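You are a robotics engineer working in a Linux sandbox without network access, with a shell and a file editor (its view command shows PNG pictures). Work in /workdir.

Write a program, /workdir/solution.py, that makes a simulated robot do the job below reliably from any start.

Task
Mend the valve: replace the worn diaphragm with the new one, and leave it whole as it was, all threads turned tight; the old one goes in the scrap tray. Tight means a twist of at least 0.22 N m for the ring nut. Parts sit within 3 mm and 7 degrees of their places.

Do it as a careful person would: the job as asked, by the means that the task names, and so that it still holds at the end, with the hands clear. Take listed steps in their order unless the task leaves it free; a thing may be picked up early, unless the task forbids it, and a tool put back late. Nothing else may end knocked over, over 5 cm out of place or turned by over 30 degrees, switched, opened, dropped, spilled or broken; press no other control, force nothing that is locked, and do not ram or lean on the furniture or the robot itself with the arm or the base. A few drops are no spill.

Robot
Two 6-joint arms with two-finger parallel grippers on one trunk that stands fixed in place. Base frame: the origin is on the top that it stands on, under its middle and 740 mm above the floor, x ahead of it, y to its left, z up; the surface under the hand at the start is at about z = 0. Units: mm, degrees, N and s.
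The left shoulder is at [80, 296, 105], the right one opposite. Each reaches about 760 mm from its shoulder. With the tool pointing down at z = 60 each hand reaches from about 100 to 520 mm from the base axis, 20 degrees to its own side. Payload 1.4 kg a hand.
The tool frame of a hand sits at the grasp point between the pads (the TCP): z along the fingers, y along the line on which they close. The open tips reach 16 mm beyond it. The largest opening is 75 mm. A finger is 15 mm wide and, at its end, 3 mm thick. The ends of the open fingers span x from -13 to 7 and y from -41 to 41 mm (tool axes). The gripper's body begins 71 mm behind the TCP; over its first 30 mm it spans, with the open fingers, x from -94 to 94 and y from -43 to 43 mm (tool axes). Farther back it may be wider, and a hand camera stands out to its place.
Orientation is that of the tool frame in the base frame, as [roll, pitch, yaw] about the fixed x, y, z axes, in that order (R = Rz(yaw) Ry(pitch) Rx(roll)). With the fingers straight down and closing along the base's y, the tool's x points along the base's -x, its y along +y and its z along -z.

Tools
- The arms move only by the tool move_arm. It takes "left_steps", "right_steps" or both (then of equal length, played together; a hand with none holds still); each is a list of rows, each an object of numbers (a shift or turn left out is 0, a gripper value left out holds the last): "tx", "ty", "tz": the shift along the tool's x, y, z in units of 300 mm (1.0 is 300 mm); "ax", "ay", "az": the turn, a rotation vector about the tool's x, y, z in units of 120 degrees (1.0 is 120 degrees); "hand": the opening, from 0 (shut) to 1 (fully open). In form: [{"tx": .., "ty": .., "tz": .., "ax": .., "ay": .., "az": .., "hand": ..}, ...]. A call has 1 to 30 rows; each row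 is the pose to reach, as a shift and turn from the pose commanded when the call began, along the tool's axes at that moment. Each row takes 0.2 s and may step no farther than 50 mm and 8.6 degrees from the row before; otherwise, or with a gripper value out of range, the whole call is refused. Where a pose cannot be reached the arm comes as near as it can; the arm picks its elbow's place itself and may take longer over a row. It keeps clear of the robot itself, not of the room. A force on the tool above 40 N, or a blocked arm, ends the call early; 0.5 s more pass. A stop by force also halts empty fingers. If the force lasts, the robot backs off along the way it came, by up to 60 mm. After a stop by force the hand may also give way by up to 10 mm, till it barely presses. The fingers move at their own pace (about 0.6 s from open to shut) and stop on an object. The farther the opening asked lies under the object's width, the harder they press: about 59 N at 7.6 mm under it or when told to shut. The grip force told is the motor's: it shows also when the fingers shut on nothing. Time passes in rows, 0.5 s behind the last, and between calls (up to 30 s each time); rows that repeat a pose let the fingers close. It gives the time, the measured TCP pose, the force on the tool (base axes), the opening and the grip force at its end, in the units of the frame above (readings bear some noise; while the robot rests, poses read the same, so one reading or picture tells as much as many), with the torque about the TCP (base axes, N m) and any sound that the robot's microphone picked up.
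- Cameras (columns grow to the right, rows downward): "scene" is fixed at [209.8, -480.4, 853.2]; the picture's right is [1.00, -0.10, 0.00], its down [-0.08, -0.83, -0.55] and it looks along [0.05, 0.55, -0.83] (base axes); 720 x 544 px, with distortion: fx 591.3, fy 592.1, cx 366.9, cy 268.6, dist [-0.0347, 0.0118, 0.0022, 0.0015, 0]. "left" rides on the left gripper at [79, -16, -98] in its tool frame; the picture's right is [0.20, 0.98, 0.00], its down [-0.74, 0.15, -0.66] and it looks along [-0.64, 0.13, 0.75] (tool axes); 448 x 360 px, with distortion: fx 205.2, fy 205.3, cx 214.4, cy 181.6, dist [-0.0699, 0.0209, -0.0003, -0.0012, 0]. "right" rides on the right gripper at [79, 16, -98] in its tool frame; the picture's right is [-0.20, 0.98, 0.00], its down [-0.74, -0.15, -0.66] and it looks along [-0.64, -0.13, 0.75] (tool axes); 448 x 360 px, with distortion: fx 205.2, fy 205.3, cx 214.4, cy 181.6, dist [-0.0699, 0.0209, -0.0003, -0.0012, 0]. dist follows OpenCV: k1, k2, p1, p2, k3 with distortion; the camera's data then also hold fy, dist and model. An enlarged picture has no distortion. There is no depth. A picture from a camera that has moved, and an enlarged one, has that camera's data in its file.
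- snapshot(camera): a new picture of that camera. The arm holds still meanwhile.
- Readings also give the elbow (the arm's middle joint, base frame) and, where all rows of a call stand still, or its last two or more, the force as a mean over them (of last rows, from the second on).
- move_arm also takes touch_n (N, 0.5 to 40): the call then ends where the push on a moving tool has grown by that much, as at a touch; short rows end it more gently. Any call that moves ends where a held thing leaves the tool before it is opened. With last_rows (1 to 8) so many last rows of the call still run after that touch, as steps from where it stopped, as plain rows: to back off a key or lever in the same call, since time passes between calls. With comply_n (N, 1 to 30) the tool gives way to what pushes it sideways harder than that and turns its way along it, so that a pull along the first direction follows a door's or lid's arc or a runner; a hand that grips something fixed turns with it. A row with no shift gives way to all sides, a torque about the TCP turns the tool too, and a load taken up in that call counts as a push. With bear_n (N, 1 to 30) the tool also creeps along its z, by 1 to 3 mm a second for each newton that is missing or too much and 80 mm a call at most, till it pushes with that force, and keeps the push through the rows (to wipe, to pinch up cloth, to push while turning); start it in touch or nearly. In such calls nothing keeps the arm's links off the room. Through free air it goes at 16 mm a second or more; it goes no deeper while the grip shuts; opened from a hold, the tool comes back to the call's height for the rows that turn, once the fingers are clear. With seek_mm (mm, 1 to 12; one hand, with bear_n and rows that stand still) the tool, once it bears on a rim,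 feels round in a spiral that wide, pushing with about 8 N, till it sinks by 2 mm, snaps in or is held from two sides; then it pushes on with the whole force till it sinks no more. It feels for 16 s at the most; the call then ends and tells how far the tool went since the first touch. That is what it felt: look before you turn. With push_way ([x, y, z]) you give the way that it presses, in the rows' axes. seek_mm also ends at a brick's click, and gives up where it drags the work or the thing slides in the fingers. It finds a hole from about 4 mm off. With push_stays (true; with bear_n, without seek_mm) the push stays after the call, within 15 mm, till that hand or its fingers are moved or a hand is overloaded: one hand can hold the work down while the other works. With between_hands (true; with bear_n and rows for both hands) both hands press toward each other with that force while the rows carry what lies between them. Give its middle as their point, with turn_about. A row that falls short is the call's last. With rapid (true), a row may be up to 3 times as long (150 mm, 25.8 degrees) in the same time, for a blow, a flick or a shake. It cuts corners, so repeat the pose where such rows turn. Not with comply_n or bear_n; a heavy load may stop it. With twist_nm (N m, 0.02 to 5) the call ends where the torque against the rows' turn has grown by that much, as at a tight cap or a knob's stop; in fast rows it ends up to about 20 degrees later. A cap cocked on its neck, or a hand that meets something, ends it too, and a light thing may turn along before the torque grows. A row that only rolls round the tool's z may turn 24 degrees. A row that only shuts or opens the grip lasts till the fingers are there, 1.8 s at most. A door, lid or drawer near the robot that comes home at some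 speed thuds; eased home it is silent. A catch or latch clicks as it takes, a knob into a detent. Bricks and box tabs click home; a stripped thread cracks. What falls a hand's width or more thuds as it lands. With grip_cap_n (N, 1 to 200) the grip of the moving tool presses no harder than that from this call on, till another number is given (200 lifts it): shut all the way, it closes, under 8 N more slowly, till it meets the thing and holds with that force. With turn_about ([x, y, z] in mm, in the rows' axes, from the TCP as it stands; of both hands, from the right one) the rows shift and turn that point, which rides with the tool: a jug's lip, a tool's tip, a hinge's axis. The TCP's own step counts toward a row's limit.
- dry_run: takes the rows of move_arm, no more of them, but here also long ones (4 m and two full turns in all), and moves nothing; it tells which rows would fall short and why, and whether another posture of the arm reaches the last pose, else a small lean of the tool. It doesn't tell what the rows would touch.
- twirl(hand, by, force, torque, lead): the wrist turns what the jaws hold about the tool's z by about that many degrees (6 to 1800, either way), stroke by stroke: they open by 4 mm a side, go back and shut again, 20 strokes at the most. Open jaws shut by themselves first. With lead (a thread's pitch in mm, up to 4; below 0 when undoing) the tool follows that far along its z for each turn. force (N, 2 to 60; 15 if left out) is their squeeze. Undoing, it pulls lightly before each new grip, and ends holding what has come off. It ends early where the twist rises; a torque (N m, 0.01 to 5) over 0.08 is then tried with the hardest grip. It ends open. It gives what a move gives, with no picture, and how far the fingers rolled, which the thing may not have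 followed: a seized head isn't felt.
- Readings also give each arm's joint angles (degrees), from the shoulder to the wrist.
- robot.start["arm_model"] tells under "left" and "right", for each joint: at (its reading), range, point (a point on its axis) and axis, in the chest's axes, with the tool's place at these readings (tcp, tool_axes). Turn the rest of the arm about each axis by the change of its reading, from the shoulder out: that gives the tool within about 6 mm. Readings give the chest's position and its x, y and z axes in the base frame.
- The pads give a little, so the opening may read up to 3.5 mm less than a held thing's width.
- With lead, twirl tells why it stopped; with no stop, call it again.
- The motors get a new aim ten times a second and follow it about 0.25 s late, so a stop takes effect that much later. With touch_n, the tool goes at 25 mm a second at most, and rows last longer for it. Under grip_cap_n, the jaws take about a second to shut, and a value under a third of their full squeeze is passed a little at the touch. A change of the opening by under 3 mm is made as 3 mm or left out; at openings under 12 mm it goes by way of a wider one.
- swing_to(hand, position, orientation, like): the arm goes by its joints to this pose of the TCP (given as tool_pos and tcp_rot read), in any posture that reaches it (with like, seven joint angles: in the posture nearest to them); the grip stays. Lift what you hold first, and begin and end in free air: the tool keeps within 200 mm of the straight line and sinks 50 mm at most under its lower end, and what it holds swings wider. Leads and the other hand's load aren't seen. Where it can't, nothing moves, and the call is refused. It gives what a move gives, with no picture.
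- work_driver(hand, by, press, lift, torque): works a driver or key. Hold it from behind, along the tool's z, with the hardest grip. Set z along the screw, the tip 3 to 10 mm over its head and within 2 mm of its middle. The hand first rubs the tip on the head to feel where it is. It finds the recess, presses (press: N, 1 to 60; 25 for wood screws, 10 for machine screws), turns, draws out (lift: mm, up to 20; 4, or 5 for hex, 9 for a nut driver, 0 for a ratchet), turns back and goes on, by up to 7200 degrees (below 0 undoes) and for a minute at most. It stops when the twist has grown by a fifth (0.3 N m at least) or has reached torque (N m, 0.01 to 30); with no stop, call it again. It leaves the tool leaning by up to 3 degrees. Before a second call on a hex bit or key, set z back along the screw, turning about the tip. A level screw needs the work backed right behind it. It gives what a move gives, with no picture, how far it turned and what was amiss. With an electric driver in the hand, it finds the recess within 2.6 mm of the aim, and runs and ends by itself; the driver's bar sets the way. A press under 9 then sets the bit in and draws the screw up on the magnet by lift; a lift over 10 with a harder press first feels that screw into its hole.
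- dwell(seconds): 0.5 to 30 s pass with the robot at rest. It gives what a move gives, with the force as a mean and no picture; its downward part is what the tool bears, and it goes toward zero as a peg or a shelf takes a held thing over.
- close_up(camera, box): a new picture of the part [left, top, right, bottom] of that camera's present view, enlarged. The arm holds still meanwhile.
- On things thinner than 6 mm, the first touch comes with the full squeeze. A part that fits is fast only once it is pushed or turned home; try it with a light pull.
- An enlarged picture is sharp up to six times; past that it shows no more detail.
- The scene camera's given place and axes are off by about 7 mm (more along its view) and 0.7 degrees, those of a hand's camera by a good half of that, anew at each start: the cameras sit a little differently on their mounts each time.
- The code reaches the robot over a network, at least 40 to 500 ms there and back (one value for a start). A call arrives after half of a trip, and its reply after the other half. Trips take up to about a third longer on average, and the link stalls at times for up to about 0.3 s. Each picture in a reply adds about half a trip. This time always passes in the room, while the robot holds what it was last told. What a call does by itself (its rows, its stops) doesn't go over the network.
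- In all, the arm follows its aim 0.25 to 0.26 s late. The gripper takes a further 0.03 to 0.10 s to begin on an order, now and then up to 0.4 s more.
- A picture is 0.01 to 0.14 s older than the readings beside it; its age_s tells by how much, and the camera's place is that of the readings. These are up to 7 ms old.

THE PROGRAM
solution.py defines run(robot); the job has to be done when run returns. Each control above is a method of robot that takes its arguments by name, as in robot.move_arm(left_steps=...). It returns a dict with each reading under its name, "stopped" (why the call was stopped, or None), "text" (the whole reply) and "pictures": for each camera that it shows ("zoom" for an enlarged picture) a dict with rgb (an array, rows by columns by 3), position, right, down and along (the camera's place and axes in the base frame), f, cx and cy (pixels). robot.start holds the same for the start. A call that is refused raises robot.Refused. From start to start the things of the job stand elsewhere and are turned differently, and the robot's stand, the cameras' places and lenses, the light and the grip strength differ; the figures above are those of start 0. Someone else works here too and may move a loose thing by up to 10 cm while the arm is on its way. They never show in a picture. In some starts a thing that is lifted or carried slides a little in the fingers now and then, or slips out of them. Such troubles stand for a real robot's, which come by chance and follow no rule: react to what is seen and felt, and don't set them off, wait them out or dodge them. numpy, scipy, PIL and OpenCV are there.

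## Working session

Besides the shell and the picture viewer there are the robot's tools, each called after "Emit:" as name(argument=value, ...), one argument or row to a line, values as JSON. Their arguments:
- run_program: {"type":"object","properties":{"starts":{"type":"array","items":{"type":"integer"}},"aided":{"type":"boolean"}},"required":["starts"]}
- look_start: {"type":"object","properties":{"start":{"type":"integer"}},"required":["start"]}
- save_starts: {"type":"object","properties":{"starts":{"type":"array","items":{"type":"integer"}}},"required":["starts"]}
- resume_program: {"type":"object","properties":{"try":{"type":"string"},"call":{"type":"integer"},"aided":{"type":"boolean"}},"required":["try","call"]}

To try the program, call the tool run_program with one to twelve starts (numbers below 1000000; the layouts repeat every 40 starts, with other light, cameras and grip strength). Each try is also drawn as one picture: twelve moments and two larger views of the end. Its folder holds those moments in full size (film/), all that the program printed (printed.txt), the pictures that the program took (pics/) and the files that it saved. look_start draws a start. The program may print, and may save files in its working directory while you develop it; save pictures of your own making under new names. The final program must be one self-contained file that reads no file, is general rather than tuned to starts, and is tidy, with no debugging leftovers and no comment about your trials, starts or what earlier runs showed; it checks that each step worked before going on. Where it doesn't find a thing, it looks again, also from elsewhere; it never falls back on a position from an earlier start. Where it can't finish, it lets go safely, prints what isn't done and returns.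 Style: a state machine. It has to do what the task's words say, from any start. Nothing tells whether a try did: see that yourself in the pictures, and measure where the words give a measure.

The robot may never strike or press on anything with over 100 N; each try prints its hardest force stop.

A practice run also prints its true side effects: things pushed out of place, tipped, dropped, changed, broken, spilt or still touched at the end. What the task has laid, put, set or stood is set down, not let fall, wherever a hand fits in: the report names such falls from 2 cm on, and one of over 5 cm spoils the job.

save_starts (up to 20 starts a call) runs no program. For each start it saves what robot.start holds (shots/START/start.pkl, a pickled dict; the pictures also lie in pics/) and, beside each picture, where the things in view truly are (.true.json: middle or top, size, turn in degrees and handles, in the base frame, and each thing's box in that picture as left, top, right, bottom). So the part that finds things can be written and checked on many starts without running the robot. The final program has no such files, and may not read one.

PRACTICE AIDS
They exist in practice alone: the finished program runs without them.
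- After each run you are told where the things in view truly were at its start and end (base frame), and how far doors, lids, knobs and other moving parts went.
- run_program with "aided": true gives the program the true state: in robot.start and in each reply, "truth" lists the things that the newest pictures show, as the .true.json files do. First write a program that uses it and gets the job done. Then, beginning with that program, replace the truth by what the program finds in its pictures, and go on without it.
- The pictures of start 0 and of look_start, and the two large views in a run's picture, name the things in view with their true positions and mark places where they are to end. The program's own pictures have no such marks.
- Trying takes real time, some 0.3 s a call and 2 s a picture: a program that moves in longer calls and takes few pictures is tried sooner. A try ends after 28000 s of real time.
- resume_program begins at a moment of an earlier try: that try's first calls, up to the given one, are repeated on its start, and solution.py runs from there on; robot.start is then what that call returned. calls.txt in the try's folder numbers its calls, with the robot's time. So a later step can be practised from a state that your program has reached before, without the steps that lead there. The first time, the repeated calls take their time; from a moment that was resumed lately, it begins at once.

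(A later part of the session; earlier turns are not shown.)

```bash
cd /workdir && wc -l src/*.py && cat src/a_geometry.py
```

```text
  186 src/a_geometry.py
  282 src/b_vision.py
  227 src/c_arm.py
  313 src/d_bench.py
  510 src/e_job.py
  124 src/z_dev.py
 1642 total
"""Mend the dosing valve: swap its worn diaphragm for the new one.

From the body up the valve holds the diaphragm, the piston with its spring, the air cylinder
and the ring nut. The arm nearest to it undoes the nut, stands the parts on the mat, lays the
worn diaphragm in the scrap tray, builds the valve up on the new one and tightens the nut.
All places come from pictures. Lengths are in mm, angles in degrees, poses are 4 x 4 matrices.
"""
from collections import Counter, namedtuple
from contextlib import contextmanager, suppress
from dataclasses import dataclass
from enum import Enum, auto
from itertools import chain, product

import cv2
import numpy as np
from scipy import ndimage
from scipy.spatial import ConvexHull
from scipy.spatial.transform import Rotation


class Trouble(Exception):
    """A step did not come out as it should."""


class Stuck(Trouble):
    """A part does not follow a light pull."""


class Jammed(Trouble):
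    """The nut got tight before it was down."""


# ---------------------------------------------------------------------------------- poses

def pose(place=(0, 0, 0), turn=(0, 0, 0)):
    """The pose with this position and rotation vector."""
    result = np.eye(4)
    result[:3, :3] = Rotation.from_rotvec(turn, degrees=True).as_matrix()
    result[:3, 3] = place
    return result


def inverse(frame):
    return np.linalg.inv(frame)


def apply(frame, points):
    return np.asarray(points) @ frame[:3, :3].T + frame[:3, 3]


def nudge(frame, step, about=None):
    """The frame shifted by step[:3] and turned by step[3:] about a point, by default its origin."""
    about = frame[:3, 3] if about is None else about
    return pose(about + step[:3], step[3:]) @ pose(-about) @ frame


def gap(start, end):
    """The step that nudges start onto end."""
    turn = Rotation.from_matrix(end[:3, :3] @ start[:3, :3].T).as_rotvec(degrees=True)
    return np.r_[end[:3, 3] - start[:3, 3], turn]


def raised(frame, height):
    return pose((0, 0, height)) @ frame


def length(vector):
    return float(np.linalg.norm(vector))


def bearing(vector):
    return float(np.degrees(np.arctan2(vector[1], vector[0])))


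def tilt(frame):
    """The angle between the frame's z and the vertical."""
    return float(np.degrees(np.arccos(np.clip(frame[2, 2], -1, 1))))


def upright(frame):
    """The frame stood upright on the mat."""
    return pose((*frame[:2, 3], 0), (0, 0, bearing(frame[:3, 0])))


def tool_pose(place, heading, lean=0):
    """The tool with its fingers down, leaning by so much toward the heading."""
    return pose(place, (0, 0, heading)) @ pose(turn=(0, 180 - lean, 0))


# --------------------------------------------------------------------------------- shapes

# A convex solid. One that is not traced only hides others: its own outline is not looked for.
Solid = namedtuple("Solid", "corners planes colour traced")


def solid(corners, colour, traced=True):
    corners = np.array(corners, float)
    planes = np.unique(ConvexHull(corners).equations.round(5), axis=0)
    return Solid(corners, planes, colour, traced)


def lathe(profile, colour, at=(0, 0), sides=40, traced=True):
    """A round solid from its profile of (radius, height)."""
    angles = np.arange(sides) * 2 * np.pi / sides
    corners = [(at[0] + r * np.cos(a), at[1] + r * np.sin(a), z) for r, z in profile for a in angles]
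    return solid(corners, colour, traced)


def block(half_x, half_y, bottom, top, colour, bevel=0.6, at=(0, 0), traced=True):
    corners = [(at[0] + i * (half_x - a), at[1] + j * (half_y - b), z + k * c)
               for i, j, (z, k) in product((-1, 1), (-1, 1), ((bottom, 1), (top, -1)))
               for a, b, c in bevel * (1 - np.eye(3))]
    return solid(corners, colour, traced)


def placed(shape, frame):
    """A shape, which is a list of solids, moved to a pose."""
    back = inverse(frame)
    return [s._replace(corners=apply(frame, s.corners), planes=s.planes @ back) for s in shape]


def corners_of(shape):
    return np.vstack([s.corners for s in shape if s.traced])


def finger_shape(opening):
    """The fingers and the gripper's body in the tool frame."""
    shape = [block(45, 52, -85, -66, "dark", at=(-30, 0), traced=False)]
    cuts = [(-3.65, 5.95, 0.2, 2.55, 16), (-5, 7, 0, 2.95, 15), (-15.1, 7, 0, 4.8, 3.9),
            (-30.4, 7.1, 1, 7.9, -13), (-65, 8, 2, 24, -50), (-70, 8, 2, 24, -66)]
    for side, (first, last, traced) in product((-1, 1), ((0, 3, True), (2, 4, True), (3, 6, False))):
        corners = [(x, side * (opening / 2 + y), z) for x0, x1, y0, y1, z in cuts[first:last]
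                   for x in (x0, x1) for y in (y0, y1)]
        shape.append(solid(corners, "dark", traced))
    return shape


def hand_points(opening):
    """Points that fill the fingers, the gripper's body and its camera, in the tool frame."""
    boxes = [((-94, 45), (-45, 45), (-101, -71)), ((-45, 45), (-45, 45), (-150, -120)),
             ((62, 96), (-33, 33), (-115, -81))]
    for side, (back, thickness, depths) in product((-1, 1), (
            (-13, 4, (3, 16)), (-30, 8, (-13, 0)), (-60, 20, (-45, -25)), (-94, 24, (-71, -58)))):
        boxes.append(((back, 7), (side * opening / 2, side * (opening / 2 + thickness)), depths))
    return np.array([point for box in boxes
                     for point in product(*(np.linspace(a, b, 2 + int(abs(b - a) / 18)) for a, b in box))])


def tube(profile, colour):
    """A hollow round shape from the (radius, height) corners of its wall."""
    return [solid([(r * np.cos(a), r * np.sin(a), z) for r, z in profile
                   for a in np.radians(start + np.linspace(0, 30, 4))], colour) for start in range(0, 360, 30)]


def tray_shape():
    """A floor and four walls, each of which reaches half way round its corners."""
    shape = [block(54, 44, 0, TRAY_FLOOR, "brass", traced=False)]
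    for side in range(4):
        angles = np.radians(45 + 90 * side + np.linspace(0, 90, 6))
        ways = np.c_[np.cos(angles), np.sin(angles)]
        shape.append(solid([(*corner, z) for radius, z in ((6.3, 0), (10, 3.7), (10, 32))
                            for corner in np.sign(ways) * (50, 40) + radius * ways], "brass"))
    return shape


def diaphragm_shape(colour):
    return [lathe([(16.8, 0.9), (16.8, 6)], colour), lathe([(7, 6), (7, 24.4), (5.4, 26)], colour)]


BODY = ([block(39.85, 59.95, -0.1, 7.9, "dark", 1.25), block(24.9, 24.9, 30, 52, "steel", 2.1),
         lathe([(20, 52), (20, 62)], "steel", sides=12, traced=False)]
        + tube([(18.3, 52), (22.1, 52), (22.1, 68), (21, 70), (18.3, 70)], "steel")
        + [block(7, 12, 33, 48, "brass", at=(0, y), traced=False) for y in (-37, 37)]
        + [block(17.5, 7.5, 8, 30, "dark", at=(0, y)) for y in (-22.5, 22.5)]
        + [lathe([(4.7, 8.8), (4.7, 9.6), (2.9, 10.5)], "steel", at, 16) for at in product((-28, 28), (-48, 48))])
PISTON = [lathe([(13.5, 0), (14, 0.5), (14, 20.2), (12.3, 22)], "brass"),
          lathe([(14.02, 14.2), (14.4, 14.9), (14.4, 16.5), (14.02, 17.2)], "black")]
SPRING = [lathe([(10.5, 0), (10.5, 28)], "steel", traced=False)]
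CYLINDER = [lathe([(18.4, 9), (18.4, 60), (15.6, 63.3)], "blue"),
            lathe([(5.9, 63.3), (5.9, 74)], "steel", traced=False)]
NUT = [lathe([(26.9, 0), (27.6, 1.3), (27.6, 16.2), (26.35, 18)], "red")]
TRUNK = lathe([(45, 0), (45, 100)], "dark", sides=16)
TRAY_FLOOR = 4
TRAY = tray_shape()
NUT_TIGHT, NUT_FREE = 63, 69  # Height of the nut's foot at the two ends of its thread.
TIGHT_TWIST, TWIST_MARGIN = 0.22, 0.16  # N m
```

```bash
cd /workdir && cat src/e_job.py
```

```text
# ------------------------------------------------------------------------ handling the parts

class Handling(Bench):
    """Taking parts up and putting them down."""

    def review(self, arm, thing, span):
        """Look again at a thing near the hand. Returns whether it is where it was; if not, it is sought."""
        if thing.seated:
            self.sight(arm, span / 4)
            return True
        spread = (span, span, min(span / 2, 6), 1.5, 1.5, thing.twirl)
        found = self.measure(arm.camera, thing.shape, thing.frame, spread, self.around(thing), span)
        if found is not None:
            thing.frame = found
        elif not self.spot(arm.camera, thing):
            self.search(thing)
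        return found is not None

    def feel(self, part):
        if not part.fills(part.holder):
            raise Trouble(f"the {part.name} has left the fingers")

    def check_hold(self, part):
        """Make sure that the part is in the fingers, and see how it sits there; it may have slid or swung."""
        arm = part.holder
        self.feel(part)
        shape, others, held = part.hanging or part.shape, self.around(part), arm.tool @ part.hold
        picture = arm.camera.close_up(apply(held, corners_of(shape)), 16)
        best, score = held, agreement(picture, placed(shape, held), others)
        slides = [(slide, (1, 0.5, 6, 1, 6, 0.01), 5) for slide in (2, 11, 20, 29)]
        for slide, spread, span in [(0, (1, 0.5, 1, 1, 2, 0.01), 0), *slides, (0, (7, 0.5, 7, 2, 12, 0.01), 12)]:
            frame, _ = locate(picture, shape, raised(held, -slide), spread, others, span)
            rival = agreement(picture, placed(shape, frame), others)
            # Depth shows poorly, so a fit far from the known hold has to be clearly better.
            if rival > score + (0.12 if span else 0):
                best, score = frame, rival
            if score > 0.72:
                break
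        dev_note("hold", np.array([score]), gap(np.eye(4), inverse(held) @ best), slide, span)  #DEV
        if score < 0.6:
            raise Trouble(f"the {part.name} is not seen in the fingers")
        part.hold = inverse(arm.tool) @ best

    def grasps(self, part):
        """Each arm, hold and frame in which the part can be taken; the handiest first."""
        for arm, lean in product(self.arms, (LEAN, 3, 27, -12, -25)):
            hold = part.planned_hold(lean)
            frame = self.fitting(arm, part, hold) if part.seated else self.stance(arm, part, hold, part.frame[:3, 3])
            if frame is not None:
                yield arm, hold, frame

    def pick(self, part, arm, hold, frame):
        """Take the part up. If it is not where it was thought, only find it anew; if it slides, put it back."""
        def stand():
            """The part's frame, stood upright about the place where the pads will lie."""
            pads = np.array([0, 0, part.grip - 10])
            return pose(apply(part.frame, pads) - pads, (0, 0, bearing(frame[:3, 0])))

        self.travel(arm, raised(stand(), part.hover) @ inverse(hold), part.opening)
        if not (self.review(arm, part, span=16) and (part.seated or self.has_room(arm, part, hold, stand()))):
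            return
        arm.go(raised(stand(), 12) @ inverse(hold), pace=5, touch_n=15)
        if not self.review(arm, part, span=4):
            return
        arm.check(arm.shift(gap(arm.tool @ hold, stand()) * (1, 1, 1, 0, 0, 0), pace=5, touch_n=15))
        arm.settle(stand(), (1.3, 2.6), hold, tries=2)
        arm.grip(25)
        seated, part.seated = part.seated, False
        part.holder, part.hold = arm, inverse(arm.tool) @ stand()
        part.hold[1, 3] = 0
        self.feel(part)
        if seated:
            self.draw_out(part)
            return
        arm.check(arm.shift((0, 0, 32, 0, 0, 0), pace=8))
        self.check_hold(part)
        if part.slid:
            self.set_down(part, stand())

    def draw_out(self, part):
        """Lift the gripped part out of the valve. If it is held back or slides, it is left on its seat."""
        arm = part.holder
        held_back = arm.glide(self.in_valve(part.entry + 12), part.hold, touch_n=20) and part.fills(arm)
        if not held_back:
            self.check_hold(part)
        if held_back or part.slid:
            arm.glide(self.in_valve(part.seat), part.hold, touch_n=12)
            arm.bear(3)
            self.let_go(part)
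            self.seat(part)
        if held_back:
            raise Stuck(f"the {part.name} is held back")

    def fetch(self, part, target):
        """Get the part into a hand for which target(arm, hold) gives a frame, and return that frame.

        Where one grasp does not serve at both ends, the part is set down on the way.
        """
        for _ in range(8):
            if part.holder:
                frame = target(part.holder, part.hold)
                if frame is not None:
                    return frame
                self.park(part, [arm for arm in self.arms if target(arm, part.planned_hold(LEAN)) is not None][:1])
                continue
            grasps = list(self.grasps(part))
            if not grasps:
                raise Trouble(f"the {part.name} cannot be reached")
            self.pick(part, *next((grasp for grasp in grasps if target(*grasp[:2]) is not None), grasps[0]))
        raise Trouble(f"the {part.name} could not be fetched")

    def let_go(self, part):
        arm = part.holder
        part.frame, part.holder = arm.tool @ part.hold, None
        arm.open(part.width + part.slack)
        arm.check(arm.shift((0, 0, part.hover + 8, 0, 0, 0), pace=8))

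    def set_down(self, part, frame):
        """Lower the part from just above the frame until it is felt to stand, and let go."""
        arm = part.holder
        self.check_hold(part)
        arm.go(raised(frame, 10) @ inverse(part.hold), pace=10)
        arm.bear(3)
        self.feel(part)
        dev_note("stands", gap(frame, arm.tool @ part.hold))  #DEV
        if gap(frame, arm.tool @ part.hold)[2] > 8:
            raise Trouble(f"the {part.name} does not come to stand")
        self.let_go(part)

    def park(self, part, takers):
        arm, frame = part.holder, self.free_spot(part, takers)
        self.travel(arm, raised(frame, 30) @ inverse(part.hold))
        self.set_down(part, frame)
        self.review(arm, part, span=8)

    def take_out(self, part):
        """Stand a part of the valve on the mat."""
        self.fetch(part, lambda arm, hold: hold)
        self.park(part, [self.fitter])

    def scrap(self, part):
        """Stand the part in the tray."""
        tray = self.tray

        def floor():
            return tray.frame[:3, 3] + (0, 0, TRAY_FLOOR)

        for _ in range(6):
            if not part.holder and (abs(apply(inverse(tray.frame), part.frame[:3, 3])) < (50, 40, 25)).all():
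                return
            frame = self.fetch(part, lambda arm, hold: self.stance(arm, part, hold, floor(), tray))
            arm = part.holder
            self.travel(arm, raised(frame, tray.top + 18) @ inverse(part.hold))
            if self.review(arm, tray, span=20):
                frame[:3, 3] = floor()
                arm.go(raised(frame, tray.top + 10) @ inverse(part.hold), pace=10)
                self.set_down(part, frame)
                if not self.review(arm, tray, span=12):
                    self.search(part)
        raise Trouble(f"the {part.name} does not get into the tray")

    def line_up(self, part, entry):
        """Bring the held part to this frame over the valve, by looks at both."""
        arm = part.holder
        for _ in range(5):
            self.sight(arm)
            self.check_hold(part)
            miss = gap(arm.tool @ part.hold, entry)
            if length(miss[:2]) < 1 and abs(miss[2]) < 3.5 and length(miss[3:5]) < 2.5:
                return
            arm.settle(entry, (0.8, 3), part.hold, tries=6, detour=(0, 7, 7))

    def fit(self, part):
        """Put the part on its seat in the valve.

        If it catches on the rim, draw it back and aim anew; if that does not help, set it down for a new grasp.
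        """
        seat = self.fetch(part, lambda arm, hold: self.fitting(arm, part, hold))
        arm, entry = self.fitter, self.in_valve(part.entry + 5)
        self.travel(arm, raised(entry, 7) @ inverse(part.hold))
        allowance = np.eye(4)
        for _ in range(3):
            self.line_up(part, allowance @ entry)
            if not arm.glide(allowance @ seat, part.hold, touch_n=12):
                arm.bear(4)
            self.sight(arm)
            self.feel(part)
            miss = gap(arm.tool @ part.hold, seat)
            dev_note("seated miss", miss)  #DEV
            if abs(miss[2]) < 2.5 and length(miss[:2]) < 5:
                break
            allowance = pose((*np.clip(0.7 * miss[:2], -1.5, 1.5), 0))
            arm.glide(raised(entry, 7), part.hold)
        else:
            self.park(part, [arm])
            raise Trouble(f"the {part.name} does not go home")
        self.let_go(part)
        self.seat(part)
        self.sight(arm)
        found = self.measure(arm.camera, part.shape, part.frame, (2, 2, 3, 3, 3, 0.01), self.around(part), 4)
        dev_note("released", None if found is None else gap(part.frame, found))  #DEV
        if found is not None and (found[2, 3] > part.seat + 4 or tilt(found) > 7):
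            part.frame = found
            raise Trouble(f"the {part.name} sits askew")

    def check_spring(self):
        arm = self.fitter
        self.travel(arm, self.in_valve(165) @ tool_pose((0, 0, 0), 0, LEAN))
        self.sight(arm, 2)
        coils = apply(self.piston.frame, list(product(range(-6, 7, 2), range(-6, 7, 2), range(38, 49))))
        picture = arm.camera.close_up(coils, 15)
        dev_note("spring", picture.shows_mat(coils).mean())  #DEV
        if picture.shows_mat(coils).mean() > 0.85:
            raise Trouble("the spring is not on the piston")

    # ---- after trouble

    def free_hand(self, arm):
        """Open and raise the hand, unless it has a sound hold of a part. What it held counts as lost."""
        part = self.load(arm)
        if part:
            with suppress(Trouble):
                self.check_hold(part)
                return
            if arm.pinching:
                arm.glide(upright(arm.tool @ part.hold), part.hold, touch_n=12)
            part.frame, part.holder = None, None
        arm.open(arm.opening + 14)
        arm.shift((0, 0, max(170 - arm.tool[2, 3], 0), 0, 0, 0), pace=12)
        if part and length(gap(arm.tool, self.body.frame)[:2]) < 30:
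            self.look_in_valve(part)

    def look_in_valve(self, part):
        """Seek the part on its seat and on the rim above it. Returns whether it is there."""
        arm = self.fitter
        self.travel(arm, arm.lookout(arm.heading(self.body.frame[:3, 3])))
        self.sight(arm, 3)
        for height in np.linspace(part.seat, part.entry, 3):
            found = self.measure(arm.camera, part.shape, self.in_valve(height), (4, 4, 6, 10, 10, 0.01),
                                 self.around(part), span=12)
            if found is not None and length(gap(found, self.body.frame)[:2]) < 15:
                part.frame, part.seated = found, True
                dev_note("in valve", part.name, gap(self.in_valve(part.seat), found))  #DEV
                return True
        return False

    def take_stock(self):
        """Seek each part that is lost, or in whose place the scene camera shows nothing but mat."""
        picture = self.scene.snapshot()
        around = np.array([(x, y, 10) for x, y in product(range(-30, 31, 4), repeat=2)])
        for part in self.parts:
            if part.holder or part.seated:
                continue
            if part.frame is None or picture.shows_mat(part.frame[:3, 3] + around).mean() > 0.96:
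                part.frame = None
                if not (self.seek(part, doubt=2) or self.look_in_valve(part)):
                    raise Trouble(f"the {part.name} is not found")

    def empty_hands(self):
        """Set down what is held: on a free spot, or else right where it is."""
        for part in self.parts:
            with suppress(Trouble):
                if part.holder:
                    self.park(part, [])
            with suppress(Trouble):
                if part.holder:
                    part.holder.glide(upright(part.holder.tool @ part.hold), part.hold, touch_n=12)
                    self.let_go(part)


# ---------------------------------------------------------------------------------- the nut

class Nut:
    """Turning the ring nut, with the fingers reaching down on both sides of the cylinder."""

    STROKE = 110  # The wrist rolls this far to each side.
    PITCH = 1.5
    OPENING = 72

    def __init__(self, bench):
        self.bench, self.arm = bench, bench.fitter
        self.level = NUT_TIGHT + 24.5  # Of the TCP: the tips reach the nut, and the jaws' slides clear the cylinder.

    def over(self, height, roll=0, lean=0):
        return self.bench.in_valve(height) @ tool_pose((0, 0, 0), -roll, lean)

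    @contextmanager
    def straddled(self):
        bench, arm = self.bench, self.arm
        above = self.over(bench.cylinder.seat + bench.cylinder.top + 40, lean=LEAN)
        bench.travel(arm, above, FULL_OPENING)
        bench.sight(arm, 3)
        try:
            arm.go(self.over(115), pace=5, touch_n=15)
            bench.sight(arm)
            arm.settle(self.over(115), (1.5, 4), tries=2)
            arm.check(arm.glide(self.over(self.level + 2), touch_n=15))
            bench.sight(arm)
            yield
        finally:
            self.release(arm.wrist)
            arm.go(self.over(115, arm.wrist), pace=8)
            self.release(0)
            arm.go(above, pace=12)

    def release(self, roll):
        """Let go of the nut and roll the wrist to this angle."""
        arm = self.arm
        if arm.opening < self.OPENING - 5:
            arm.open(self.OPENING)
        if abs(roll - arm.wrist) > 3:
            if arm.tool[2, 3] < self.level - 2:
                arm.shift((0, 0, self.level - arm.tool[2, 3], 0, 0, 0))
            arm.roll(roll - arm.wrist)

    def grip(self, roll, force):
        """Take a new grip with the wrist rolled so far: higher if the jaws are blocked, lower if they pass over."""
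        arm = self.arm
        for _ in range(3):
            self.release(roll)
            arm.settle(self.over(self.level, roll), (1.3, 2.2))
            arm.grip(force)
            if 50 < arm.opening < 57:
                return
            self.level += 3 if arm.opening > 50 else -3
            dev_note("level", self.level)  #DEV
        raise Trouble("the fingers missed the nut")

    def where(self):
        """The nut's pose, seen with the fingers open beside it."""
        bench = self.bench
        self.release(0)
        bench.sight(self.arm)
        others = bench.around(bench.cylinder) + placed(CYLINDER, bench.cylinder.frame)
        guess = bench.in_valve((NUT_TIGHT + NUT_FREE) / 2)
        found = bench.measure(self.arm.camera, NUT, guess, (1, 1, 4, 2, 2, 0.01), others, span=6)
        if found is None:
            raise Trouble("the nut is not seen")
        dev_note("nut", found[:3, 3], tilt(found))  #DEV
        return found

    def is_free(self, height):
        """Whether the gripped nut, thought to be at this height, is near the thread's end and follows a light pull."""
        if height < NUT_FREE - 0.8:
            return False
        arm, before = self.arm, self.arm.tool[2, 3]
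        arm.shift((0, 0, 14, 0, 0, 0), pace=5)
        free = arm.tool[2, 3] - before > 3.5
        dev_note("rise", arm.tool[2, 3] - before)  #DEV
        if free:
            arm.shift((0, 0, 8, 0, 0, 0), pace=5)
        arm.shift((0, 0, -22 if free else -14, 0, 0, 0), pace=5)
        return free

    def undo(self):
        arm, rise = self.arm, self.PITCH * self.STROKE / 360
        with self.straddled():
            height = self.where()[2, 3]
            self.grip(self.STROKE, 40)
            for _ in range(24):
                if self.is_free(height):
                    return
                if arm.wrist < -self.STROKE / 2:
                    self.grip(self.STROKE, 25)
                arm.check(arm.roll(-self.STROKE))
                arm.shift((0, 0, rise, 0, 0, 0))
                height += rise
        raise Trouble("the nut does not come off")

    def run_down(self):
        """Screw the nut on until it resists. Returns the twist that reads while it runs freely."""
        arm, running = self.arm, [0.1]
        for stroke in range(12):
            self.grip(-self.STROKE, 25)
            if stroke == 0:
                arm.shift((0, 0, -4, 0, 0, 0))
            if arm.roll(2 * self.STROKE, pace=12, twist_nm=0.2):
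                return np.median(running)
            running.append(arm.twist)
        raise Trouble("the nut does not take the thread")

    def pull_up(self, twist):
        """Creep on until the twist reads so much. Returns whether it came to that."""
        self.grip(-20, 32)
        for _ in range(14):
            self.arm.roll(2)
            if self.arm.twist > twist:
                return True
        return False

    def tighten(self):
        """Returns whether the nut is tight and right down; if it is not, it has jammed."""
        with self.straddled():
            for _ in range(4):
                running = self.run_down()
                if self.pull_up(running + TWIST_MARGIN + TIGHT_TWIST):
                    found = self.where()
                    return found[2, 3] < NUT_TIGHT + 2 and tilt(found) < 4
        raise Trouble("the nut does not get tight")


# ---------------------------------------------------------------------------------- the job

class State(Enum):
    """The steps of the job in their order, each named by what it leaves done."""
    SURVEY = "things found"
    UNDO_NUT = "ring nut undone"
    LIFT_CYLINDER = "air cylinder taken off"
    LIFT_PISTON = "piston and spring taken out"
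    SCRAP_DIAPHRAGM = "worn diaphragm in the scrap tray"
    FIT_DIAPHRAGM = "new diaphragm fitted"
    FIT_PISTON = "piston fitted"
    CHECK_SPRING = "spring in place"
    FIT_CYLINDER = "air cylinder fitted"
    TIGHTEN_NUT = "ring nut tight"
    WITHDRAW = "hands clear"
    DONE = None

    def onward(self):
        """This state and those that follow it."""
        states = list(State)
        return states[states.index(self):]


class Job:
    """The state machine. A step that meets trouble is tried again from what is then seen."""

    TRIES = 5

    def __init__(self, robot):
        self.bench, self.troubles = Handling(robot), (Trouble, robot.Refused)
        self.state, self.failures = State.SURVEY, Counter()

    def run(self):
        while self.state is not State.DONE:
            dev_state(self)  #DEV
            try:
                self.step()
                print("Done:", self.state.value)
                self.state = self.state.onward()[1]
            except self.troubles as trouble:
                print("Trouble:", trouble)
                dev_trouble(self)  #DEV
                self.state = self.recover(trouble)

    def step(self):
        bench = self.bench
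        if self.state not in (State.SURVEY, State.WITHDRAW):
            bench.take_stock()
        {
            State.SURVEY: self.survey,
            State.UNDO_NUT: lambda: Nut(bench).undo(),
            State.LIFT_CYLINDER: lambda: bench.take_out(bench.cylinder),
            State.LIFT_PISTON: lambda: bench.take_out(bench.piston),
            State.SCRAP_DIAPHRAGM: lambda: bench.scrap(bench.worn),
            State.FIT_DIAPHRAGM: lambda: bench.fit(bench.new),
            State.FIT_PISTON: lambda: bench.fit(bench.piston),
            State.CHECK_SPRING: bench.check_spring,
            State.FIT_CYLINDER: lambda: bench.fit(bench.cylinder),
            State.TIGHTEN_NUT: self.tighten,
            State.WITHDRAW: lambda: bench.go_home(*bench.arms),
        }[self.state]()

    def survey(self):
        bench = self.bench
        bench.go_home(*bench.arms)
        for arm in bench.arms:
            if not arm.calibrate():
                bench.travel(arm, arm.lookout(0))
                if not arm.calibrate():
                    raise Trouble(f"the {arm.side} camera does not show its fingers")
        bench.find_valve()
        bench.survey()

    def tighten(self):
        nut = Nut(self.bench)
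        if not nut.tighten():
            nut.undo()
            raise Jammed("the nut jammed before it was down")

    def recover(self, trouble):
        """Free the hands, and return the state to go on with."""
        self.failures[self.state] += 1
        self.free_hands()
        if self.failures[self.state] >= self.TRIES:
            self.give_up()
            return State.DONE
        if isinstance(trouble, Stuck) and self.state is State.LIFT_CYLINDER:
            return State.UNDO_NUT
        return State.FIT_CYLINDER if isinstance(trouble, Jammed) else self.state

    def free_hands(self):
        for arm in self.bench.arms:
            with suppress(*self.troubles):
                self.bench.free_hand(arm)

    def give_up(self):
        bench = self.bench
        for action in (bench.empty_hands, self.free_hands, lambda: bench.go_home(*bench.arms)):
            with suppress(*self.troubles):
                action()
        print("Not done:", "; ".join(state.value for state in self.state.onward()[:-1]))


def run(robot):
    robot = DevRobot(robot)  #DEV
    if DEV.get("resume"): return dev_resume(robot).run()  #DEV
    Job(robot).run()
```

```bash
cd /workdir && cat src/b_vision.py
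```

```text
# --------------------------------------------------------------------------------- vision

# Mean and spread of log(red / green), log(blue / green) and log brightness, balanced on the mat.
COLOURS = {
    "mat": ((-0.29, -0.225, -0.2), (0.06, 0.045, 0.5)),
    "dark": ((-0.02, -0.07, -0.95), (0.07, 0.06, 0.55)),
    "black": ((-0.02, -0.15, -1.5), (0.15, 0.25, 0.55)),
    "steel": ((-0.04, -0.07, 0.1), (0.09, 0.06, 0.5)),
    "white": ((0.02, -0.08, 0.4), (0.05, 0.04, 0.45)),
    "red": ((1.0, -0.22, -0.6), (0.3, 0.18, 0.6)),
    "blue": ((-0.5, 0.45, -0.55), (0.28, 0.18, 0.6)),
    "brown": ((0.33, -0.44, -0.55), (0.09, 0.18, 0.5)),
    "brass": ((0.1, -1.1, -0.3), (0.16, 0.32, 0.55)),
}
COLOUR_INDEX = {name: index for index, name in enumerate(COLOURS)}
MEANS, SPREADS = np.array(list(COLOURS.values()), np.float32).swapaxes(0, 1)

# Points on a shape's visible outline, with the colours expected inside and outside of it.
Outline = namedtuple("Outline", "points pixels normals inside outside")


def intrinsics(shot):
    return np.array([[shot["f"], 0, shot["cx"]], [0, shot.get("fy", shot["f"]), shot["cy"]], [0, 0, 1.0]])


def camera_pose(shot):
    axes = np.array([shot["right"], shot["down"], shot["along"]]).T
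    return pose(shot["position"], Rotation.from_matrix(axes).as_rotvec(degrees=True))


def white_balance(shot):
    """The colour that grey has in this camera, judged by the green mat."""
    rgb = shot["rgb"][::3, ::3].reshape(-1, 3) + 1.0
    green = (rgb[:, 1] > 1.15 * rgb[:, 0]) & (rgb[:, 1] > 1.1 * rgb[:, 2]) & (rgb[:, 1] > 30)
    return np.median(rgb[green] if green.any() else rgb, axis=0) / (0.73, 1, 0.79)


def likeness(traits, colour):
    """From 0 to 1, how well pixels suit the colours with these indices."""
    excess = (((traits - MEANS[colour]) / SPREADS[colour]) ** 2).sum(axis=-1) - 2
    return (1 + np.maximum(excess, 0) / 6) ** -3


class Picture:
    """A picture without distortion, taken from a known pose."""

    def __init__(self, shot, place, grey):
        self.matrix, self.place = intrinsics(shot), place
        rgb = shot["rgb"]
        if "dist" in shot:
            rgb = cv2.undistort(rgb, self.matrix, np.array(shot["dist"], float))
        self.raw, self.grey = rgb, grey  #DEV
        self.rgb = cv2.GaussianBlur(rgb.astype(np.float32), (0, 0), 0.8)
        logs = np.log((self.rgb + 2) / grey.astype(np.float32))
        self.traits = np.dstack([logs[..., 0] - logs[..., 1], logs[..., 2] - logs[..., 1],
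                                 np.log(np.exp(logs).mean(axis=-1) / 0.84)])

    def project(self, points):
        seen = apply(inverse(self.place), points) @ self.matrix.T
        return seen[..., :2] / np.maximum(seen[..., 2:], 1e-3)

    def rays(self, pixels):
        rays = np.c_[pixels, np.ones(len(pixels))] @ np.linalg.inv(self.matrix).T @ self.place[:3, :3].T
        return rays / np.linalg.norm(rays, axis=1, keepdims=True)

    def scale(self, point):
        """Pixels to the millimetre at this point."""
        return self.matrix[0, 0] / max(apply(inverse(self.place), point)[2], 1)

    def within(self, pixels, border=0):
        return ((pixels >= border) & (pixels < np.array(self.rgb.shape[1::-1]) - 1 - border)).all(axis=-1)

    def share(self, colour, pixels):
        """How well these pixels suit the colours with these indices; 0 outside the picture."""
        shown = self.within(pixels)
        column, row = np.moveaxis(np.where(shown[..., None], pixels, 0).round().astype(int), -1, 0)
        return likeness(self.traits[row, column], colour) * shown

    def shows_mat(self, points):
        """For each point whether the bare mat is seen in its direction."""
        return self.share(COLOUR_INDEX["mat"], self.project(points)) > 0.35


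def first_hits(picture, shape, pixels):
    """For each pixel the solid that it shows, or -1, and the distance to it."""
    origin, rays = picture.place[:3, 3], picture.rays(pixels)
    distances = []
    for piece in shape:
        slope = rays @ piece.planes[:, :3].T
        cut = -(piece.planes[:, :3] @ origin + piece.planes[:, 3]) / np.where(abs(slope) < 1e-9, 1e-9, slope)
        near = np.where(slope < 0, cut, -np.inf).max(axis=1)
        far = np.where(slope >= 0, cut, np.inf).min(axis=1)
        distances.append(np.where((near < far) & (near > 0), near, np.inf))
    nearest = np.min(distances, axis=0)
    return np.where(np.isfinite(nearest), np.argmin(distances, axis=0), -1), nearest


def outline(picture, shape, others=(), spacing=4):
    """The shape's outline as the picture should show it among the other solids."""
    samples = [np.empty((0, 6))]
    for index, piece in enumerate(shape):
        if not piece.traced or apply(inverse(picture.place), piece.corners)[:, 2].min() < 5:
            continue
        pixels = picture.project(piece.corners)
        start = cv2.convexHull(pixels.astype(np.float32), returnPoints=False)[:, 0]
        end = np.roll(start, -1)
        edges = pixels[end] - pixels[start]
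        sizes = np.linalg.norm(edges, axis=1)
        marks = np.r_[0, np.cumsum(sizes)]
        along = np.arange(spacing / 2, min(marks[-1], 5000), spacing)
        edge = np.searchsorted(marks, along) - 1
        part = ((along - marks[edge]) / sizes[edge])[:, None]
        points = piece.corners[start[edge]] * (1 - part) + piece.corners[end[edge]] * part
        normals = edges[edge, ::-1] * (1, -1) / sizes[edge, None]
        normals *= np.sign(((picture.project(points) - pixels.mean(axis=0)) * normals).sum(axis=1))[:, None]
        samples.append(np.c_[points, normals, np.full(len(edge), index)])
    samples = np.vstack(samples)
    samples = samples[picture.within(picture.project(samples[:, :3]), 4)]
    points, normals, owner = samples[:, :3], samples[:, 3:5], samples[:, 5]
    pixels, solids = picture.project(points), list(shape) + list(others)
    colours = np.array([COLOUR_INDEX[s.colour] for s in solids] + [COLOUR_INDEX["mat"]])
    inner, _ = first_hits(picture, solids, pixels - 1.5 * normals)
    outer, behind = first_hits(picture, solids, pixels + 2.5 * normals)
    distance = np.linalg.norm(points - picture.place[:3, 3], axis=1)
    shown = (inner == owner) & (behind > distance - 1.5) & (colours[inner] != colours[outer])
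    return Outline(points[shown], pixels[shown], normals[shown], colours[inner[shown]], colours[outer[shown]])


def profiles(layer, line, steps):
    """For each outline point the layer's values at these steps along its normal."""
    across = line.normals[:, None] * steps[:, None]
    spots = [(line.pixels + side * line.normals[:, ::-1] * (-1, 1))[:, None] + across for side in (-2, -1, 0, 1, 2)]
    return np.mean([cv2.remap(layer, spot.astype(np.float32), None, cv2.INTER_LINEAR, borderMode=cv2.BORDER_REPLICATE)
                    for spot in spots], axis=0)


def agreement(picture, shape, others):
    """The share of the shape's outline that lies right on an edge, whatever the colours there are."""
    line = outline(picture, shape, others)
    if len(line.points) < 30:
        return 0.0
    rgb = profiles(picture.rgb, line, np.arange(-7, 8))
    return float(np.mean(abs(np.linalg.norm(rgb[:, 2:] - rgb[:, :-2], axis=2).argmax(axis=1) - 6) <= 1))


def edge_offsets(picture, line, reach):
    """How far along its normal each outline point finds its edge, and how clear that edge is."""
    band = int(np.clip(reach / 2, 3, 8))
    steps = np.arange(-reach - 3 * band, reach + band + 1)
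    rows = np.arange(len(line.pixels))
    rgb, traits = profiles(picture.rgb, line, steps), profiles(picture.traits, line, steps)
    at = np.arange(3 * band, len(steps) - band)

    def bands(values):
        """Means just outside of each step, just inside of it, and deeper inside, where no gloss pales it."""
        sums = np.pad(np.cumsum(values, axis=1), ((0, 0), (1, 0))) / band
        return [sums[:, first + band] - sums[:, first] for first in (at + 1, at - band, at - 3 * band)]

    expected = MEANS[line.inside] - MEANS[line.outside]
    telling = expected / (SPREADS[line.inside] ** 2 + SPREADS[line.outside] ** 2)
    outer, inner, _ = bands(np.einsum("nsc,nc->ns", traits, telling) / (telling * expected).sum(axis=1)[:, None])
    own_outside, own_inside, own_deep = bands(likeness(traits, line.inside[:, None]))
    ground_outside, ground_inside, _ = bands(likeness(traits, line.outside[:, None]))
    clarity = np.sqrt(np.maximum(own_inside, 0.7 * own_deep)) * np.maximum.reduce([
        np.clip(2.5 * (inner - outer), 0, 1) * np.sqrt(ground_outside),
        0.6 * (own_inside - own_outside), 0.8 * (ground_outside - ground_inside)])
    slope = np.pad(np.linalg.norm(rgb[:, 2:] - rgb[:, :-2], axis=2), ((0, 0), (1, 1)))
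    best = (clarity * np.sqrt(slope[:, at] + 0.5) * np.exp(-0.5 * (steps[at] / (1.2 * reach)) ** 2)).argmax(axis=1)
    peak = at[best]
    for _ in range(2):
        climb = np.stack([slope[rows, peak + d] for d in (0, -1, 1)]).argmax(axis=0)
        peak = peak + climb.choose([0, -1, 1])
    before, top, after = (slope[rows, peak + d] for d in (-1, 0, 1))
    fraction = np.clip(0.5 * (before - after) / np.minimum(before - 2 * top + after, -1e-6), -0.5, 0.5)
    return steps[peak] + fraction, clarity[rows, best]


def best_slide(picture, line, axes, span):
    """How far to shift the outline along two axes to lay it best on the picture's colours."""
    slides = np.array(list(product(np.linspace(-span, span, 31), repeat=2)))
    pixels = picture.project(line.points + (slides @ axes)[:, None])
    depth = max(3, span / 15 * picture.scale(line.points.mean(axis=0))) * line.normals
    inner, outer = pixels - depth, pixels + depth
    score = picture.share(line.inside, inner) * (
        1 + picture.share(line.outside, outer) - picture.share(line.inside, outer))
    return slides[score.mean(axis=1).argmax()]


def locate(picture, shape, guess, spread, others=(), span=0):
    """Fit a shape to the picture: its pose, and the share of its outline that was found.

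    The spread tells how far the guess may be off, along and about its own axes.
    With a span, in mm, the shape is first sought that far around the guess.
    """
    middle = corners_of(shape).mean(axis=0)
    firmness = np.diag(1 / np.square(spread))
    scale = picture.scale(apply(guess, middle))

    def frame(step):
        return guess @ nudge(np.eye(4), step, middle)

    def motion(step, points):
        own = apply(inverse(frame(step)), points)
        return np.stack([picture.project(apply(frame(step + 1e-3 * axis), own)) - picture.project(points)
                         for axis in np.eye(6)], axis=-1) / 1e-3

    dev_keep(picture, shape, guess, spread, others, span)  #DEV
    step = np.zeros(6)
    line = outline(picture, placed(shape, guess), others, 6)
    if span and len(line.points):
        loosest = np.argsort(np.negative(spread[:3]), kind="stable")[:2]
        step[loosest] = best_slide(picture, line, guess[:3, loosest].T, span)
    for reach in (8, 6, 4, 3, 2, 1.2, 0.8, 0.6)[0 if span > 10 else 2 if span else 4:]:
        reach = int(np.clip(reach * scale, 3, 30))
        line = outline(picture, placed(shape, frame(step)), others)
        if len(line.points) < 30:
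            return guess, 0.0
        offsets, clarity = edge_offsets(picture, line, reach)
        slopes = np.einsum("ni,nij->nj", line.normals, motion(step, line.points))
        change = np.zeros(6)
        for round_ in range(12):
            misses, slack = offsets - slopes @ change, max(0.8, reach * 0.7 ** round_)
            weights = (clarity > 0.25) * clarity / (1 + (misses / slack) ** 2) ** 2 / (2 * max(1, slack)) ** 2
            change = np.linalg.solve(firmness + (slopes.T * weights) @ slopes,
                                     (slopes.T * weights) @ offsets - firmness @ step)
        step = step + change
    dev_fit(picture, line, offsets, clarity, misses, step, firmness + (slopes.T * weights) @ slopes)  #DEV
    found = float(np.mean((clarity > 0.25) & (abs(misses) < 1.5)))
    return frame(step), max(found, (found + agreement(picture, placed(shape, frame(step)), others)) / 2)


def patches(picture, shape, colour, others):
    """Where on the mat the shape may stand, by patches of its colour and size; the likeliest first."""
    corners = corners_of([s for s in shape if s.colour == colour])
    middle, origin = corners.mean(axis=0), picture.place[:3, 3]
    ground = lathe([(1.3 * abs(corners_of(shape)[:, :2]).max() + 10, z) for z in (0, 1)], "mat").corners
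    mask = ndimage.binary_closing(likeness(picture.traits, COLOUR_INDEX[colour]) > 0.35)
    count, _, stats, centres = cv2.connectedComponentsWithStats(mask.astype(np.uint8))
    found = []
    for index in range(1, count):
        area, ray = stats[index, cv2.CC_STAT_AREA], picture.rays(centres[[index]])[0]
        if area < 8 or ray[2] > -0.05:
            continue
        place = origin + ray * (middle[2] - origin[2]) / ray[2] - middle
        filled = area / cv2.contourArea(cv2.convexHull(picture.project(corners + place).astype(np.float32)))
        if not (0.15 < filled < 3 and place[0] > -50 and length(place) < 900):
            continue
        on_mat = sum(picture.share(COLOUR_INDEX[floor], picture.project(ground + place)).mean()
                     for floor in ("mat", "brass") if floor != colour)
        hit = first_hits(picture, others, centres[[index]])[0][0]
        if on_mat > 0.05 and (hit < 0 or others[hit].colour != colour):
            found.append((abs(np.log(filled)) - 2 * on_mat, index, place))
    return [place for _, _, place in sorted(found)]


class Camera:
    def __init__(self, robot, name):
        self.robot, self.name = robot, name
        self.lens = robot.start["pictures"][name]
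        self.grey = white_balance(self.lens)
        self.place = camera_pose(self.lens)

    def snapshot(self):
        shot = self.robot.snapshot(camera=self.name)["pictures"][self.name]
        return Picture(shot, self.place, self.grey)

    def close_up(self, points, margin):
        """An enlarged picture of the points and so many mm around them; None if they are out of view."""
        seen = apply(inverse(self.place), points)
        if seen[:, 2].min() < 10:
            return None
        pixels = cv2.projectPoints(seen, np.zeros(3), np.zeros(3), intrinsics(self.lens),
                                   np.array(self.lens["dist"], float))[0][:, 0]
        border = margin * self.lens["f"] / seen[:, 2].mean()
        low = np.maximum(pixels.min(axis=0) - border, 0)
        high = np.minimum(pixels.max(axis=0) + border, self.lens["rgb"].shape[1::-1])
        if (high - low).min() < 16:
            return None
        box = [int(round(edge)) for edge in (*low, *high)]
        return Picture(self.robot.close_up(camera=self.name, box=box)["pictures"]["zoom"], self.place, self.grey)
```

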